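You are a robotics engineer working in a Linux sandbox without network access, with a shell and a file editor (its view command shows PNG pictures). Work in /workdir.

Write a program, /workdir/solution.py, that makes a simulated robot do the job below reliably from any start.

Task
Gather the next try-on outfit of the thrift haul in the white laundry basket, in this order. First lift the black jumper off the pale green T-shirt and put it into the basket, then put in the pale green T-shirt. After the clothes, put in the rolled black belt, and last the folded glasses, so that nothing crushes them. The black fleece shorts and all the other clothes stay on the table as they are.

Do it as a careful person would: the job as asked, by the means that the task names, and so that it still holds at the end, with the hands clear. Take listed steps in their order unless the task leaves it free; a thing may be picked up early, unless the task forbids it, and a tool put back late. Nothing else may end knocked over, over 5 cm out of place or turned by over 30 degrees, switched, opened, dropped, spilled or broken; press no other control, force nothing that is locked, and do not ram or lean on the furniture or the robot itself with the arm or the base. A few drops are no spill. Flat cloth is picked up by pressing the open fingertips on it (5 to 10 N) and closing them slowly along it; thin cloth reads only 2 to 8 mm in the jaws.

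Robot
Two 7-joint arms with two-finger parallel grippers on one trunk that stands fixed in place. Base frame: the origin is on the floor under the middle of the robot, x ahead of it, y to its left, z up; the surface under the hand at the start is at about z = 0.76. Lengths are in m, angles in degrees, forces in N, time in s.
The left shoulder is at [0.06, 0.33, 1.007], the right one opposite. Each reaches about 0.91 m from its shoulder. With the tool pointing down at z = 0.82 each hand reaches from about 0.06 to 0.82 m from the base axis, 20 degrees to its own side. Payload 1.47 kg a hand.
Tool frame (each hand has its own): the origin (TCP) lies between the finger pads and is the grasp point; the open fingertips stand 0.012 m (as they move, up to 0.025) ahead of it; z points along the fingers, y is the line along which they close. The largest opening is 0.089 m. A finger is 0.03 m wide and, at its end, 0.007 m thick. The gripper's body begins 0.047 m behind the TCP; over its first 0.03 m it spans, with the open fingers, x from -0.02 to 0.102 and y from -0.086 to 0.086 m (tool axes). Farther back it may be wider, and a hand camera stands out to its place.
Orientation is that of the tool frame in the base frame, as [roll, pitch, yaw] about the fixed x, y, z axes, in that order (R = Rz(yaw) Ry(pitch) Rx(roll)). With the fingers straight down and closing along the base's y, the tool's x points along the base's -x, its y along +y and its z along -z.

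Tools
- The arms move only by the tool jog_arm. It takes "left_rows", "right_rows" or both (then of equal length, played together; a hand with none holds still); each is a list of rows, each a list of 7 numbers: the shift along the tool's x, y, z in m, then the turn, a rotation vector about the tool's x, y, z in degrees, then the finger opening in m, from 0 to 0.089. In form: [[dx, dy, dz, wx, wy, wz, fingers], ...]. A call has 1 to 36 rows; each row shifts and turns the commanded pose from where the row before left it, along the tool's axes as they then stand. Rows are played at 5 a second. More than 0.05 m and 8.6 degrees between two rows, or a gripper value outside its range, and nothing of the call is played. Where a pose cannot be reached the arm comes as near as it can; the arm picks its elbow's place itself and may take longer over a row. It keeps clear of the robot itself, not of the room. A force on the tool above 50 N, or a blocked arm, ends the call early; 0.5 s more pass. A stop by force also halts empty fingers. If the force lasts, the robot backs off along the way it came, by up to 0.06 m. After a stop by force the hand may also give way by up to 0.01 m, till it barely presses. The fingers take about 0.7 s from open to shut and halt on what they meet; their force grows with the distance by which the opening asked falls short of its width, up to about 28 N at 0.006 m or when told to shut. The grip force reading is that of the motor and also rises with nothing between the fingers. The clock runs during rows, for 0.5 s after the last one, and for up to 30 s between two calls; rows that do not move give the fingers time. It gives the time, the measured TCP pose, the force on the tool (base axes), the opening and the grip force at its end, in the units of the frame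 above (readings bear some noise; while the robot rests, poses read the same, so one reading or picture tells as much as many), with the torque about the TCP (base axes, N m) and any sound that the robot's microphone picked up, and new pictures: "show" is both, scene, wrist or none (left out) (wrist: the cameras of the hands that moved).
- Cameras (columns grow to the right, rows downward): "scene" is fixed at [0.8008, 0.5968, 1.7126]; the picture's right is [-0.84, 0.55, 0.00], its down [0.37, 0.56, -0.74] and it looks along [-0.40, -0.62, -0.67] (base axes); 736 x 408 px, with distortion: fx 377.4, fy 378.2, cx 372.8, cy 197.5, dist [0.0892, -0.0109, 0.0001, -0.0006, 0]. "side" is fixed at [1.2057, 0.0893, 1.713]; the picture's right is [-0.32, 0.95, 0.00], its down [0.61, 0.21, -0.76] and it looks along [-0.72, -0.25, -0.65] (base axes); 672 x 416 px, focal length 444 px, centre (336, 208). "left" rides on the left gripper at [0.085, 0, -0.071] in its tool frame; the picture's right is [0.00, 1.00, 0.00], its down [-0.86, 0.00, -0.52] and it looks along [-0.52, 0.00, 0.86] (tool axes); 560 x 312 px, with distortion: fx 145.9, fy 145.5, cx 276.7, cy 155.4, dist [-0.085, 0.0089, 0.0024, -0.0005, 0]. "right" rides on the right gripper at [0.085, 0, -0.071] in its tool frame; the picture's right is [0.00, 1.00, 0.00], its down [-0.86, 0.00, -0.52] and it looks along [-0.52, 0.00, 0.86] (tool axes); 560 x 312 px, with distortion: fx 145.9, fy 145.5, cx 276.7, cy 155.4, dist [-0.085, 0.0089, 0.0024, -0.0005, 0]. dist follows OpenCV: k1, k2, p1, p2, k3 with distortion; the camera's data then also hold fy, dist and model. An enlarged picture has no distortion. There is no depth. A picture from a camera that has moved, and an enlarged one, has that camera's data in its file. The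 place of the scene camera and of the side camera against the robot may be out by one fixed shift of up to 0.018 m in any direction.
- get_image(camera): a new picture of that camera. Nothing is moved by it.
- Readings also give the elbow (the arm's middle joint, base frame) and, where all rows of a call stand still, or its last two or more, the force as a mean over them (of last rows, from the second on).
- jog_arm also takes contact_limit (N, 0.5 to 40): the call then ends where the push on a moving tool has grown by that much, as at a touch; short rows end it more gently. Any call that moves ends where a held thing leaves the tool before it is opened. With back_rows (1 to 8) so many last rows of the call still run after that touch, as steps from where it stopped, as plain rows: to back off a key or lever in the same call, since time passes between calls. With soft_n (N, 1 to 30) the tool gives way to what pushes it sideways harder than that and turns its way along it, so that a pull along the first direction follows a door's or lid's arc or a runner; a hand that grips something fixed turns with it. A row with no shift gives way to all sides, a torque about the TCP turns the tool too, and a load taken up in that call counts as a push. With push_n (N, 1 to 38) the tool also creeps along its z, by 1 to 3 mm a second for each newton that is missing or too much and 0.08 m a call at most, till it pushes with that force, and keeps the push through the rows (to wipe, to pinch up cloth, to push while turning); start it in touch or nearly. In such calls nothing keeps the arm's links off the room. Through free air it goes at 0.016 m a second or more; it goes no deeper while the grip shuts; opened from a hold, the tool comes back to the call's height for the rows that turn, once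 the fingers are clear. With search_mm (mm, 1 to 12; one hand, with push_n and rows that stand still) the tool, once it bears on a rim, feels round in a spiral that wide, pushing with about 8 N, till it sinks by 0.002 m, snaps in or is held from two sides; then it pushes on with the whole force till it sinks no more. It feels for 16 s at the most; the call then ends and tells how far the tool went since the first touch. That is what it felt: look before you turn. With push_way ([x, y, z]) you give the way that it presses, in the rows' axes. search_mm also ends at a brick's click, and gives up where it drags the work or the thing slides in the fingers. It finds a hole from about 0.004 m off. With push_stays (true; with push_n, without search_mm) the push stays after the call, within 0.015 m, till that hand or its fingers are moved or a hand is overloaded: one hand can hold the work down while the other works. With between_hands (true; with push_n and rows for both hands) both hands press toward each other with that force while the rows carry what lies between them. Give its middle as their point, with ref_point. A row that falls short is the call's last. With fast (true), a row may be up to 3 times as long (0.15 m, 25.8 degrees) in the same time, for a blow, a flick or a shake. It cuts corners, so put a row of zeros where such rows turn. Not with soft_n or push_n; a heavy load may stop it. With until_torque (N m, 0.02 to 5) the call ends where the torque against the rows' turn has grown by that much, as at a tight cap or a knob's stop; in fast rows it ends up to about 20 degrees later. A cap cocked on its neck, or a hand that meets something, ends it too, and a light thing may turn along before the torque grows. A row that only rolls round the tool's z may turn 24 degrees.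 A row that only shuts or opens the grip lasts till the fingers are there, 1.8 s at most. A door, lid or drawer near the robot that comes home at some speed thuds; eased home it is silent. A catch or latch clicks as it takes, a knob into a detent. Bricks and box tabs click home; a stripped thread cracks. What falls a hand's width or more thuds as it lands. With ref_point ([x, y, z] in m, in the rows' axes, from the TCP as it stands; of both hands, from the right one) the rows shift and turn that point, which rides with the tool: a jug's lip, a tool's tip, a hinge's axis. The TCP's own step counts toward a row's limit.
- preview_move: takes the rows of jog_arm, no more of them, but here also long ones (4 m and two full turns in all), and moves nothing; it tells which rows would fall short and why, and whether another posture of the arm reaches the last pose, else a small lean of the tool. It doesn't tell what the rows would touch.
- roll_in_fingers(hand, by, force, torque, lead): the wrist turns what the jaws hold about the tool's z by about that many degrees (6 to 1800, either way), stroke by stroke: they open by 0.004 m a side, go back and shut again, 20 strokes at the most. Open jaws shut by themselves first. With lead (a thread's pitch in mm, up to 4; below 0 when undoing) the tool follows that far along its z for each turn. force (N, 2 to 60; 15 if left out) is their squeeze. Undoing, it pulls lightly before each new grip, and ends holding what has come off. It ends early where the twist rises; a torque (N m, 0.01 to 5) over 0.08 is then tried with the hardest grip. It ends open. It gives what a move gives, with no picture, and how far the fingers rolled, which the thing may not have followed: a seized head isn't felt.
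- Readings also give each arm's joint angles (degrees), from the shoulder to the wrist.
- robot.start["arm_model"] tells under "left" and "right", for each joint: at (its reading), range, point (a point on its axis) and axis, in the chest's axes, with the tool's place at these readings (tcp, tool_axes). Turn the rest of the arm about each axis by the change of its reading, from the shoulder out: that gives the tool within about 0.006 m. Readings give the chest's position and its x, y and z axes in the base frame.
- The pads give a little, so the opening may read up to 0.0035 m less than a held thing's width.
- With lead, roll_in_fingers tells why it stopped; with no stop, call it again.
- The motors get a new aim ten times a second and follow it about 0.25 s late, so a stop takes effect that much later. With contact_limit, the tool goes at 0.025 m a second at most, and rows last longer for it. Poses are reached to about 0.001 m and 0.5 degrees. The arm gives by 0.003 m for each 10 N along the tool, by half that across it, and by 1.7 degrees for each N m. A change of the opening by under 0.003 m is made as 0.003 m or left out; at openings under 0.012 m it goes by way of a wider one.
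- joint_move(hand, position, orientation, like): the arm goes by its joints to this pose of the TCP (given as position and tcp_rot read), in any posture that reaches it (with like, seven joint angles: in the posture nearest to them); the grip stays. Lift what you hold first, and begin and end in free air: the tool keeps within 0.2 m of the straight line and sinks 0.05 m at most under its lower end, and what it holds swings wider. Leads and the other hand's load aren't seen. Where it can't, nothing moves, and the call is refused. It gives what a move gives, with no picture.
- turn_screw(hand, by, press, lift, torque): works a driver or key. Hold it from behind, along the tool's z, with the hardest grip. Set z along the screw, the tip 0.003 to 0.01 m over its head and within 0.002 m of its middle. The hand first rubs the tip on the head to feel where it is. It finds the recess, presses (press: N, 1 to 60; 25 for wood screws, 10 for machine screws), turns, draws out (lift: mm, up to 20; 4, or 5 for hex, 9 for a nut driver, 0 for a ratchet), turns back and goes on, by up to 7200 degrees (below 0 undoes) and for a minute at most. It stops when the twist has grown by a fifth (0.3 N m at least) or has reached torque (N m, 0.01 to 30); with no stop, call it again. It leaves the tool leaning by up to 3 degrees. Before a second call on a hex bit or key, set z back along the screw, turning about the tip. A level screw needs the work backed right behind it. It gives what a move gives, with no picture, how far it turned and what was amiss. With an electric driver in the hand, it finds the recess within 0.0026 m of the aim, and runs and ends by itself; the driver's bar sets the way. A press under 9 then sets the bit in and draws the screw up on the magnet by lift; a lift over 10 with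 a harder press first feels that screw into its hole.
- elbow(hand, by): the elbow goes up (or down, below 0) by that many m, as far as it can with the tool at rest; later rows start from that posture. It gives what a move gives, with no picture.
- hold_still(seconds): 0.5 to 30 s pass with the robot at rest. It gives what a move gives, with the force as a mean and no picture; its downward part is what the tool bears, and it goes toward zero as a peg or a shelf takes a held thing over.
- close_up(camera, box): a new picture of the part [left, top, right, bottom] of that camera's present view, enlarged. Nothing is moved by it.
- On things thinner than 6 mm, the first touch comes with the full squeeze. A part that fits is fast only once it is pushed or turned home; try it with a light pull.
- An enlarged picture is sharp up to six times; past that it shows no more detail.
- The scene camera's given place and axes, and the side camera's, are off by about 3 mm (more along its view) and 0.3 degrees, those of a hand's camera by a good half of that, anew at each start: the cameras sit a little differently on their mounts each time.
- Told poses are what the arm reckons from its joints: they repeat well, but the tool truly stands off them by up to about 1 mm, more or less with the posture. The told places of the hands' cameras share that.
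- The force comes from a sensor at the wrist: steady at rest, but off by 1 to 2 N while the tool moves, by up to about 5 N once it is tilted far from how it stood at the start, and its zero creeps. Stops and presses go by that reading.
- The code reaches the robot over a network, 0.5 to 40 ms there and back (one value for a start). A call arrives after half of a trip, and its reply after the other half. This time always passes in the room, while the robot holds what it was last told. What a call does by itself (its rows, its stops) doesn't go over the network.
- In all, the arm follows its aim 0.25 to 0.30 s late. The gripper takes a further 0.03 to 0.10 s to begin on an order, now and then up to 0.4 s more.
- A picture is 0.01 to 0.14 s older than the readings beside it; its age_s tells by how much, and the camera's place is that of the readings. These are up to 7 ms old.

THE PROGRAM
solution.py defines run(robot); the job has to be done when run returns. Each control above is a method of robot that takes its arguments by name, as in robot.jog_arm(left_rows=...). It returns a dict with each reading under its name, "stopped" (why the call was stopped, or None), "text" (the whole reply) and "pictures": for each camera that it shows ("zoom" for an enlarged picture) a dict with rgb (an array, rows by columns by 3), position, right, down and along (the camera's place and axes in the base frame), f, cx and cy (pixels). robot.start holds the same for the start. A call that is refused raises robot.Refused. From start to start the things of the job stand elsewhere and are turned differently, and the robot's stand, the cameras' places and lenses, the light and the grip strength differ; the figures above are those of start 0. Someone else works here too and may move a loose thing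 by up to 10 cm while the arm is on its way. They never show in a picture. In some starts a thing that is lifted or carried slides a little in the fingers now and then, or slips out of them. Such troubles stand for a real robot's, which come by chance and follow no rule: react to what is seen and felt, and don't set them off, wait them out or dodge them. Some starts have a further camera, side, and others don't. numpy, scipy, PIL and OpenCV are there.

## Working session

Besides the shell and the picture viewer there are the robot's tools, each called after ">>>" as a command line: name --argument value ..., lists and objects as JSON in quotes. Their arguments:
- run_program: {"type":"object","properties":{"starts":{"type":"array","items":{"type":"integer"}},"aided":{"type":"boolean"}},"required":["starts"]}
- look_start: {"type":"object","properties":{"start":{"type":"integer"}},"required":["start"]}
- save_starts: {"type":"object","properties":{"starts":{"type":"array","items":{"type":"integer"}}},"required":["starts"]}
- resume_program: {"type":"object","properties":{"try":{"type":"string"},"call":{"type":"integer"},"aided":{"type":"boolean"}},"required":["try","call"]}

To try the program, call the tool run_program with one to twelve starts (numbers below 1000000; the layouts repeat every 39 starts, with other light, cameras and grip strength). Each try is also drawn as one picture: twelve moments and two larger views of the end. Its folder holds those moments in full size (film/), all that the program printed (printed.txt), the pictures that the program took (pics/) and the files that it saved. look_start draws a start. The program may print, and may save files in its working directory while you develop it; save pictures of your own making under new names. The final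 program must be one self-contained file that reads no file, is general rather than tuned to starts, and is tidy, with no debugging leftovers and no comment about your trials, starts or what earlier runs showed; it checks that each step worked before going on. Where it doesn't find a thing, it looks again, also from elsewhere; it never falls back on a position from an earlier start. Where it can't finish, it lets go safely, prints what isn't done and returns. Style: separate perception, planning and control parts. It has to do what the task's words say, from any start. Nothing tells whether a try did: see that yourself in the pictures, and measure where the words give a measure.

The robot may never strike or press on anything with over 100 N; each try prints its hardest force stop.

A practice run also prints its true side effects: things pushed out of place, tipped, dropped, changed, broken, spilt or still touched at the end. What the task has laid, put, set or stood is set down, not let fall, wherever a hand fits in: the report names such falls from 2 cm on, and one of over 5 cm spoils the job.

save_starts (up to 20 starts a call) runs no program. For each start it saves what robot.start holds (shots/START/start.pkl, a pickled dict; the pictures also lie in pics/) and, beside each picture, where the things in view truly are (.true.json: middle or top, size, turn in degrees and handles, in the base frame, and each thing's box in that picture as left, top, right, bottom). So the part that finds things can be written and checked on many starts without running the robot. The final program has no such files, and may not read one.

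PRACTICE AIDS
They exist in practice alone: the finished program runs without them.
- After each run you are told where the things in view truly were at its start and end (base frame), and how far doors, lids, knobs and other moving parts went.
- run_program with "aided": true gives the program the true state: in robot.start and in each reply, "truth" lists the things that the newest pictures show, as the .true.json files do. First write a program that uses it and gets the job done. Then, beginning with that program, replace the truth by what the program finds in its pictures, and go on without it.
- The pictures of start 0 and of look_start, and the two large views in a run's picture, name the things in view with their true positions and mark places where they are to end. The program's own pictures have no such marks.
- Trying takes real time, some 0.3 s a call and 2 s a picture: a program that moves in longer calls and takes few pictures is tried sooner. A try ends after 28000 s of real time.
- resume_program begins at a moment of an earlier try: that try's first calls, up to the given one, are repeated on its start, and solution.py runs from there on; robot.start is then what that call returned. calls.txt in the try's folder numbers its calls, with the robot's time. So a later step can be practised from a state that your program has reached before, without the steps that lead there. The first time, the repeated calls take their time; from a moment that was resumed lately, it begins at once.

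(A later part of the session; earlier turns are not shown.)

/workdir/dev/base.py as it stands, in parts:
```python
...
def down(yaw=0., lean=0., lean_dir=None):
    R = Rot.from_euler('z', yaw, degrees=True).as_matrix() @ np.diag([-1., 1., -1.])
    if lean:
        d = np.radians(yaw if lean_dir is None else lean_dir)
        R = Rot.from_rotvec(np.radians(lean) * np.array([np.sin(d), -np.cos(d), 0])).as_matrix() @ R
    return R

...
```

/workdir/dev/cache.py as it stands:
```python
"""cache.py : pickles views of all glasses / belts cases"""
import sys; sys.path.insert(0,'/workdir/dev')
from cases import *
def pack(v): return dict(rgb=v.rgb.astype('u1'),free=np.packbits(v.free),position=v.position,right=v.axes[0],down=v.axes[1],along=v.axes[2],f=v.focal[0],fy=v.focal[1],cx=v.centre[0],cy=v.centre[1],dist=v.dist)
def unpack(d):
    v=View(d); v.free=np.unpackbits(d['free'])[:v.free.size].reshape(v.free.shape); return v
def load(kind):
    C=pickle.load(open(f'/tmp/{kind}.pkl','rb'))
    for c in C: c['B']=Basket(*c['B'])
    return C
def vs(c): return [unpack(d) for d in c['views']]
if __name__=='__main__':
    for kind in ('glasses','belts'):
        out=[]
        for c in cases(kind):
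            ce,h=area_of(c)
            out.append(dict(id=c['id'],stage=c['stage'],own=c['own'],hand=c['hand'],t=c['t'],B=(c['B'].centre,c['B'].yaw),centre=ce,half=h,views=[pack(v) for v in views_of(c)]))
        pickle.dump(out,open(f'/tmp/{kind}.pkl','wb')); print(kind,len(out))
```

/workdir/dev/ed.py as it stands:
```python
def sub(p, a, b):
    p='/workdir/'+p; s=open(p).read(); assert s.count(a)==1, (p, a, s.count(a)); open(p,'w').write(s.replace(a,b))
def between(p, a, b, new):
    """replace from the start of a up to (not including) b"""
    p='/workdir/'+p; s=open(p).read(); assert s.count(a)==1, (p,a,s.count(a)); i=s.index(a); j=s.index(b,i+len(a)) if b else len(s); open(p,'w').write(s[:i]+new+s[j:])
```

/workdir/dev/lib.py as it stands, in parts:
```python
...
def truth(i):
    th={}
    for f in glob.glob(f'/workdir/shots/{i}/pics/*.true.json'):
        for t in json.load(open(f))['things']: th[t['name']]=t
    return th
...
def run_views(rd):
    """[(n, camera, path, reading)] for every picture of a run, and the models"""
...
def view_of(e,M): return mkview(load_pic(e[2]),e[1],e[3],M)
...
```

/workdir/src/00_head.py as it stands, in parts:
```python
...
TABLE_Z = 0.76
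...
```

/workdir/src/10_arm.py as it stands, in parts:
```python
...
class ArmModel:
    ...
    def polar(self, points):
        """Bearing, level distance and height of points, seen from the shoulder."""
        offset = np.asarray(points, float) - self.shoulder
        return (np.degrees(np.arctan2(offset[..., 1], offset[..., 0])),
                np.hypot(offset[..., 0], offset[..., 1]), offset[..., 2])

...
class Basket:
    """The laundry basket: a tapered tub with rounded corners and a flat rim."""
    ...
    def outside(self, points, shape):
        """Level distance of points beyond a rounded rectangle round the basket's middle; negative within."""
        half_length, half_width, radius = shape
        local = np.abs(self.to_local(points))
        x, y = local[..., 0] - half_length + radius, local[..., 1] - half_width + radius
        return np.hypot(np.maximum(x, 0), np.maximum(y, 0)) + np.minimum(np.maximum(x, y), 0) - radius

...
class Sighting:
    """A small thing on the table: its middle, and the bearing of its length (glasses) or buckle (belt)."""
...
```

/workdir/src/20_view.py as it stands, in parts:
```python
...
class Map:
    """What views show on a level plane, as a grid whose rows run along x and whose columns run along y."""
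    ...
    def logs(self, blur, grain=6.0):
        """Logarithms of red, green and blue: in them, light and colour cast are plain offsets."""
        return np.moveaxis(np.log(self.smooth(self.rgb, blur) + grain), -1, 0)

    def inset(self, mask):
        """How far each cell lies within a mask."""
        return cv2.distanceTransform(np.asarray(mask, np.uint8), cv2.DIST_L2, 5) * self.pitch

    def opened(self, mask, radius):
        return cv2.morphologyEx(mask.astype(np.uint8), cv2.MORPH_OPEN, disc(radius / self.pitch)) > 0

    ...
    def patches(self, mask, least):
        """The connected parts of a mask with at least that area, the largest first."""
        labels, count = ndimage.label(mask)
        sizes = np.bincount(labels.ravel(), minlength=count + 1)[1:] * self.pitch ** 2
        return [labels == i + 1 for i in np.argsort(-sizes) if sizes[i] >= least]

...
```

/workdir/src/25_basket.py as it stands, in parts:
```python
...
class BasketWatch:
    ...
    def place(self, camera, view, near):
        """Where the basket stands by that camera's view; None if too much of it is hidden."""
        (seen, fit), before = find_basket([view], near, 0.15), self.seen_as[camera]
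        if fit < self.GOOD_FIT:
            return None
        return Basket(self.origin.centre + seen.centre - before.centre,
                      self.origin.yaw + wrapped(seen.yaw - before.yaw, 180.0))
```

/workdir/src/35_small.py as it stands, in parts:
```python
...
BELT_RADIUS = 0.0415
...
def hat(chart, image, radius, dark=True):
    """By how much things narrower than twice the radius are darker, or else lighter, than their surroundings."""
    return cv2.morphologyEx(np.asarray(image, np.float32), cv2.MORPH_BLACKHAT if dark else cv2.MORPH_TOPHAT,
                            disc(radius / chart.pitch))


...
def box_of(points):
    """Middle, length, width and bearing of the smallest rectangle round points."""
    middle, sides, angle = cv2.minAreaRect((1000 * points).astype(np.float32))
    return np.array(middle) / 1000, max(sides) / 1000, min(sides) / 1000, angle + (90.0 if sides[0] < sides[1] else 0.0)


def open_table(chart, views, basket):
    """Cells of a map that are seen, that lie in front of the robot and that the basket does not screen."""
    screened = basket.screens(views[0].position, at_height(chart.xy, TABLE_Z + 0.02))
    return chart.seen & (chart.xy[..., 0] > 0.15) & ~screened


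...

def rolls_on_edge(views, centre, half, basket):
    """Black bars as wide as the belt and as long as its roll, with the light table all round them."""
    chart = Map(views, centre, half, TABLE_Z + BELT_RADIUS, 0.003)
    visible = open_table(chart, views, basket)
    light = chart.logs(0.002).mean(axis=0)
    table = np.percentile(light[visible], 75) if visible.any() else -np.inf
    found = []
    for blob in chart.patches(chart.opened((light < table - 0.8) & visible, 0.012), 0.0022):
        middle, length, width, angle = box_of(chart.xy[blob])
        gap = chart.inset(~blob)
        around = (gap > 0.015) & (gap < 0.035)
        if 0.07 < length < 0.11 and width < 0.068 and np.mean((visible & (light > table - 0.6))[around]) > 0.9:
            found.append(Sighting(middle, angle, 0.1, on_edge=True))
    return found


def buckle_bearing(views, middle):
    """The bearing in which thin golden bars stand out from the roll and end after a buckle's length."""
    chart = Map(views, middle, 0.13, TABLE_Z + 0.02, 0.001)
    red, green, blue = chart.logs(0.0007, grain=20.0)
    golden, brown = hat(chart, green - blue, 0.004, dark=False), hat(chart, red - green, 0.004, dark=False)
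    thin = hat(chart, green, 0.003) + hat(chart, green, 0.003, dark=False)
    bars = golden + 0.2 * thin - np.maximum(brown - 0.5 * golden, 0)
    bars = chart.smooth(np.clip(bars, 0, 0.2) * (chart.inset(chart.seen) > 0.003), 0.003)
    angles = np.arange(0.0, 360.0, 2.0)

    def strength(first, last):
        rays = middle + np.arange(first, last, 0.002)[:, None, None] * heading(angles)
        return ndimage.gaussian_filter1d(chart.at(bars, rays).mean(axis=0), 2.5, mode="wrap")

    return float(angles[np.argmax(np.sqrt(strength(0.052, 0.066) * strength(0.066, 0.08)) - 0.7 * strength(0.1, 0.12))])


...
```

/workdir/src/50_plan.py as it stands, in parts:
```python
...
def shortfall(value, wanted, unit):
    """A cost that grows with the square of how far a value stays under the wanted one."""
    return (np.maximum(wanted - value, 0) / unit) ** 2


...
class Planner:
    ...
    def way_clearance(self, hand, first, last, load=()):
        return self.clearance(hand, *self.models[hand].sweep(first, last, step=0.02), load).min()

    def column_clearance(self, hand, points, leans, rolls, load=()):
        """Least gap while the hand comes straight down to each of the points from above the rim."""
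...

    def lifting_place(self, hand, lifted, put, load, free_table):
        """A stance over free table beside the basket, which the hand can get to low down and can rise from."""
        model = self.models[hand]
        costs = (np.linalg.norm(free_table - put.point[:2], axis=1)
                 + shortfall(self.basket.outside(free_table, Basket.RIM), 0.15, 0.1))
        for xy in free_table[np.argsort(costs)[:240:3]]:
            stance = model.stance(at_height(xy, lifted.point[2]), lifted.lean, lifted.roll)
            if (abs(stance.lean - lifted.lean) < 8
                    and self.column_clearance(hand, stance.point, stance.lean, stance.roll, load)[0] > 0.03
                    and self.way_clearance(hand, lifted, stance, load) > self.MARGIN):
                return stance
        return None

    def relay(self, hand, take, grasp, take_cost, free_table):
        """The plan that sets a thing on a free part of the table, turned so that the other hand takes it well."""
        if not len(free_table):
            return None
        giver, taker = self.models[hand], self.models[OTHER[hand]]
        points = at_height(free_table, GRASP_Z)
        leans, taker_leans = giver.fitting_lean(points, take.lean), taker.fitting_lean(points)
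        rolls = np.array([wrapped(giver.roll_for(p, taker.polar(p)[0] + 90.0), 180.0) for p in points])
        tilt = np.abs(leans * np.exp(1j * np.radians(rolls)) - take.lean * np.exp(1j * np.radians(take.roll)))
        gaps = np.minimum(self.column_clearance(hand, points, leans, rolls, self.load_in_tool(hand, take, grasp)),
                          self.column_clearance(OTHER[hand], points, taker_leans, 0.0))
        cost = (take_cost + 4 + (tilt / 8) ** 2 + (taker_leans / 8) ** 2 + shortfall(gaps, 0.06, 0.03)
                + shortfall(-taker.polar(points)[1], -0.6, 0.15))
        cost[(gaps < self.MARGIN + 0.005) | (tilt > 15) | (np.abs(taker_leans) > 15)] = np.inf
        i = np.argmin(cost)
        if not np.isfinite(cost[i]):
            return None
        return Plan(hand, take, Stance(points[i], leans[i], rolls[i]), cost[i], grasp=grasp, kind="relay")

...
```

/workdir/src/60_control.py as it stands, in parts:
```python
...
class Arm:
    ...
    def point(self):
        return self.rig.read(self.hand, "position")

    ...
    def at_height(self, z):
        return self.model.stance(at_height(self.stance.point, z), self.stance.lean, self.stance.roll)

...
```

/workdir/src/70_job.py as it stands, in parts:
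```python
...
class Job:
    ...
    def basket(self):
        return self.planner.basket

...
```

View /workdir/out/a.png

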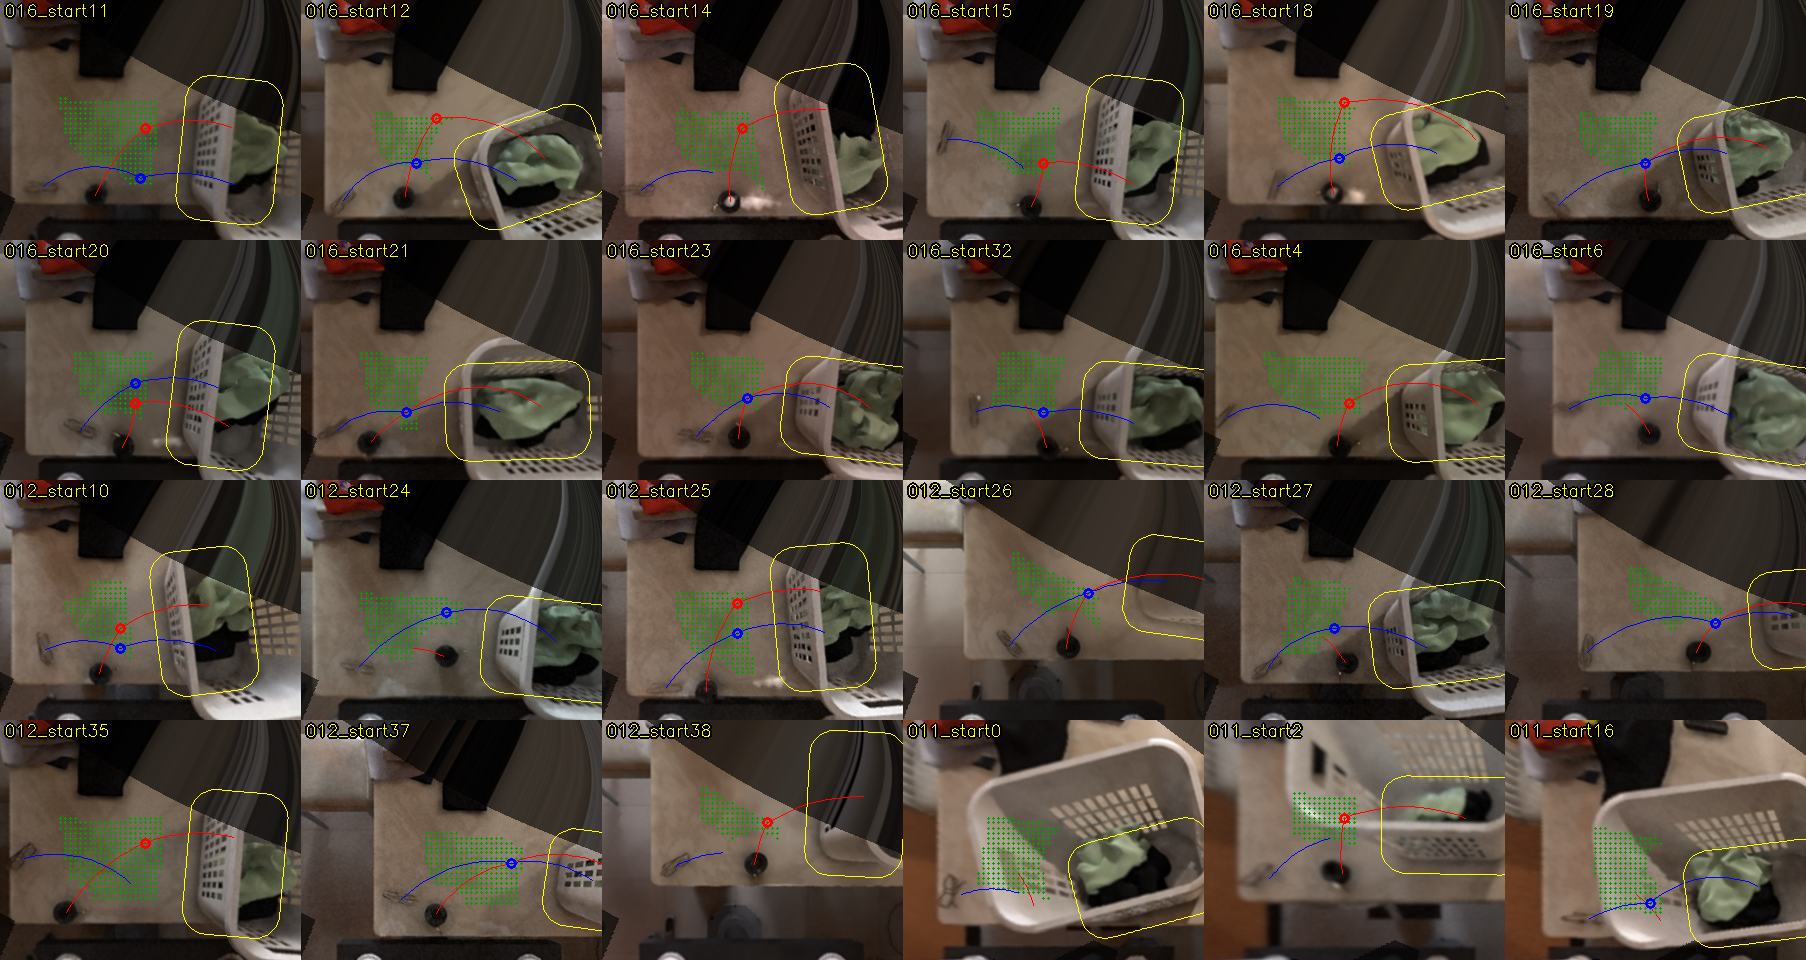

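```bash
cd /workdir; python3 - <<'EOF'
import sys; sys.path.insert(0,'dev')
from ed import *
between('src/50_plan.py','    def lifting_place(self','    def relay(self','''    def lifting_place(self, hand, lifted, put, load, free_table):
        """A stance over free table from which the way into the basket is short; the hand gets to it low down."""
        model = self.models[hand]
        starts, end = np.column_stack(model.polar(at_height(free_table, 0.0))), np.array(model.polar(put.point))
        ways = model.place(*np.moveaxis(np.linspace(starts, end, 40), -1, 0))[..., :2]
        exposed = self.basket.outside(ways[1:], Basket.MOUTH) > -0.07
        costs = ((np.linalg.norm(np.diff(ways, axis=0), axis=-1) * exposed).sum(axis=0)
                 + shortfall(self.basket.outside(free_table, Basket.RIM), 0.15, 0.1))
        for xy in free_table[np.argsort(costs)[:240:3]]:
            stance = model.stance(at_height(xy, lifted.point[2]), lifted.lean, lifted.roll)
            if (abs(stance.lean - lifted.lean) < 8
                    and self.column_clearance(hand, stance.point, stance.lean, stance.roll, load)[0] > 0.03
                    and self.way_clearance(hand, lifted, stance, load) > self.MARGIN):
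                return stance
        return None

''')
between('src/35_small.py','def rolls_on_edge(','def buckle_bearing(','''def rolls_on_edge(views, centre, half, basket):
    """Black bars as wide as the belt and as long as its roll, with the light table all round them."""
    chart = Map(views, centre, half, TABLE_Z + BELT_RADIUS, 0.003)
    visible = open_table(chart, views, basket)
    light = chart.logs(0.002).mean(axis=0)
    darker = hat(chart, light, 0.04)
    found = []
    for blob in chart.patches(chart.opened((darker > 0.75) & visible, 0.012), 0.0022):
        middle, length, width, angle = box_of(chart.xy[blob])
        gap = chart.inset(~blob)
        around = (gap > 0.015) & (gap < 0.035)
        lighter = visible & (light > np.median(light[blob]) + 0.45)
        if 0.07 < length < 0.11 and width < 0.068 and np.mean(lighter[around]) > 0.85:
            found.append(Sighting(middle, angle, 0.1, on_edge=True))
    return found


''')
EOF
python3 dev/free_test.py runs/016_* runs/012_start{10,24,25,26,27,28}; cat > /tmp/e1.py <<'EOF'
import sys; sys.path.insert(0,'/workdir/dev')
from cache import *
import time
for kind in ('glasses',):
    C=load(kind); t0=time.time()
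    for c in C:
        if c['own'] and c['stage']=='survey':
            F=rolls_on_edge(vs(c),c['centre'],c['half'],c['B'])
            if F: print(c['id'],[(f.xy.round(2),round(f.angle)) for f in F])
    print(time.time()-t0)
rd='/workdir/runs/016_start18'; E,M=run_views(rd); byn={e[0]:e for e in E}; B=tb(truth(18))
for n in (93,98,143,148,154,160,167,172,179,229):
    V=[view_of(byn[k],M) for k in (n-2,n-1,n)]
    print(n,[(f.xy.round(2),round(f.angle)) for f in rolls_on_edge(V,(.5,.15),.55,B)])
EOF
python3 /tmp/e1.py
```

```text
1.3910644054412842
93 []
98 []
143 []
148 []
154 []
160 []
167 []
172 []
179 []
229 []
```

View /workdir/out/a.png

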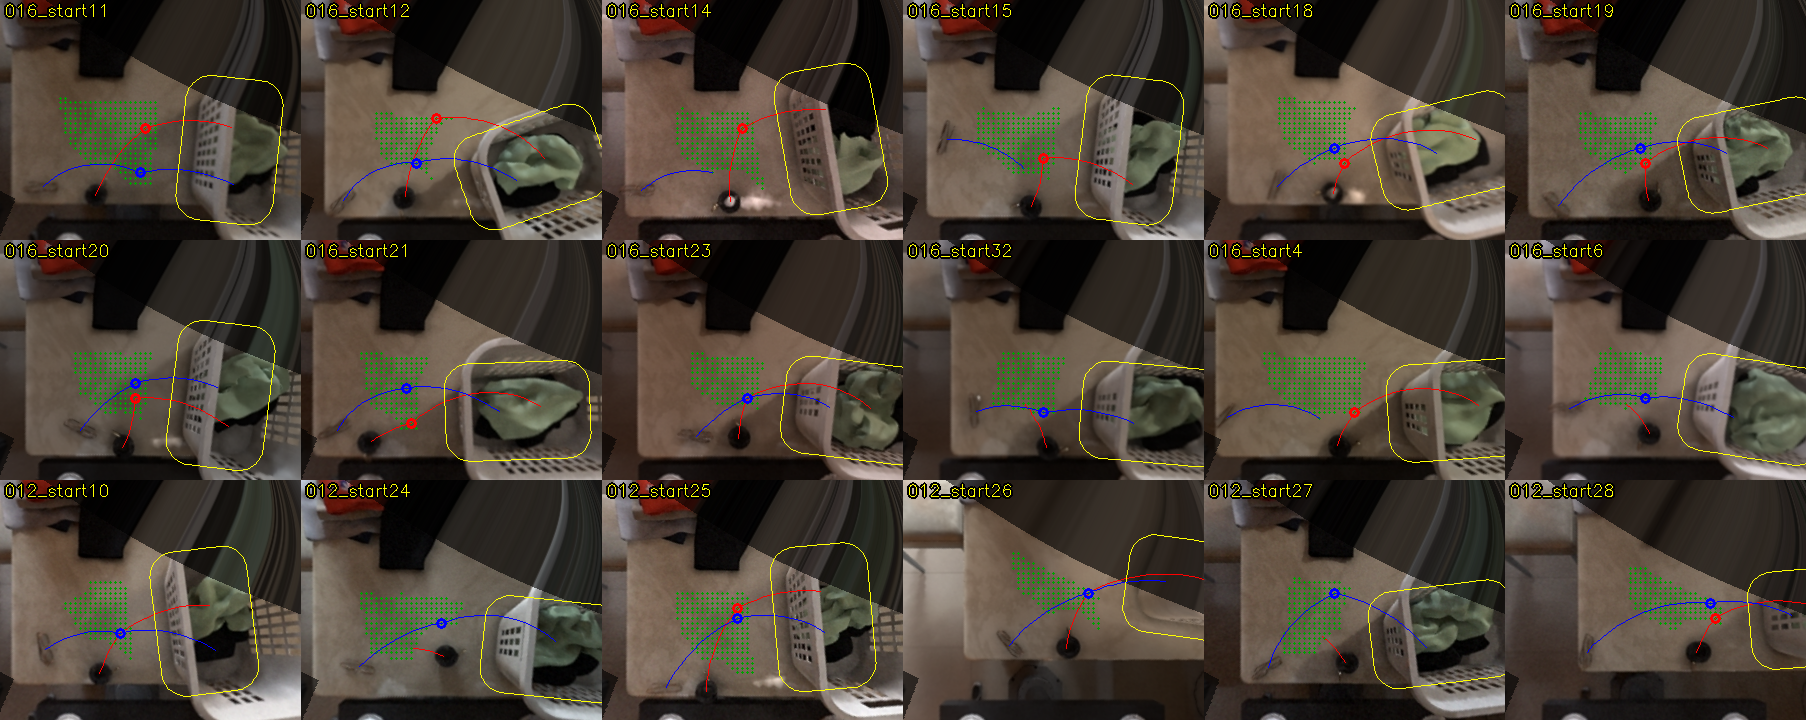

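```bash
cd /workdir && ls && wc -l src/*.py
```

```text
dev
out
pics
runs
shots
solution.py
src
start0
   57 src/00_head.py
  244 src/10_arm.py
  128 src/20_view.py
   77 src/25_basket.py
  152 src/30_cloth.py
  149 src/35_small.py
  328 src/50_plan.py
  222 src/60_control.py
  441 src/70_job.py
 1798 total
```

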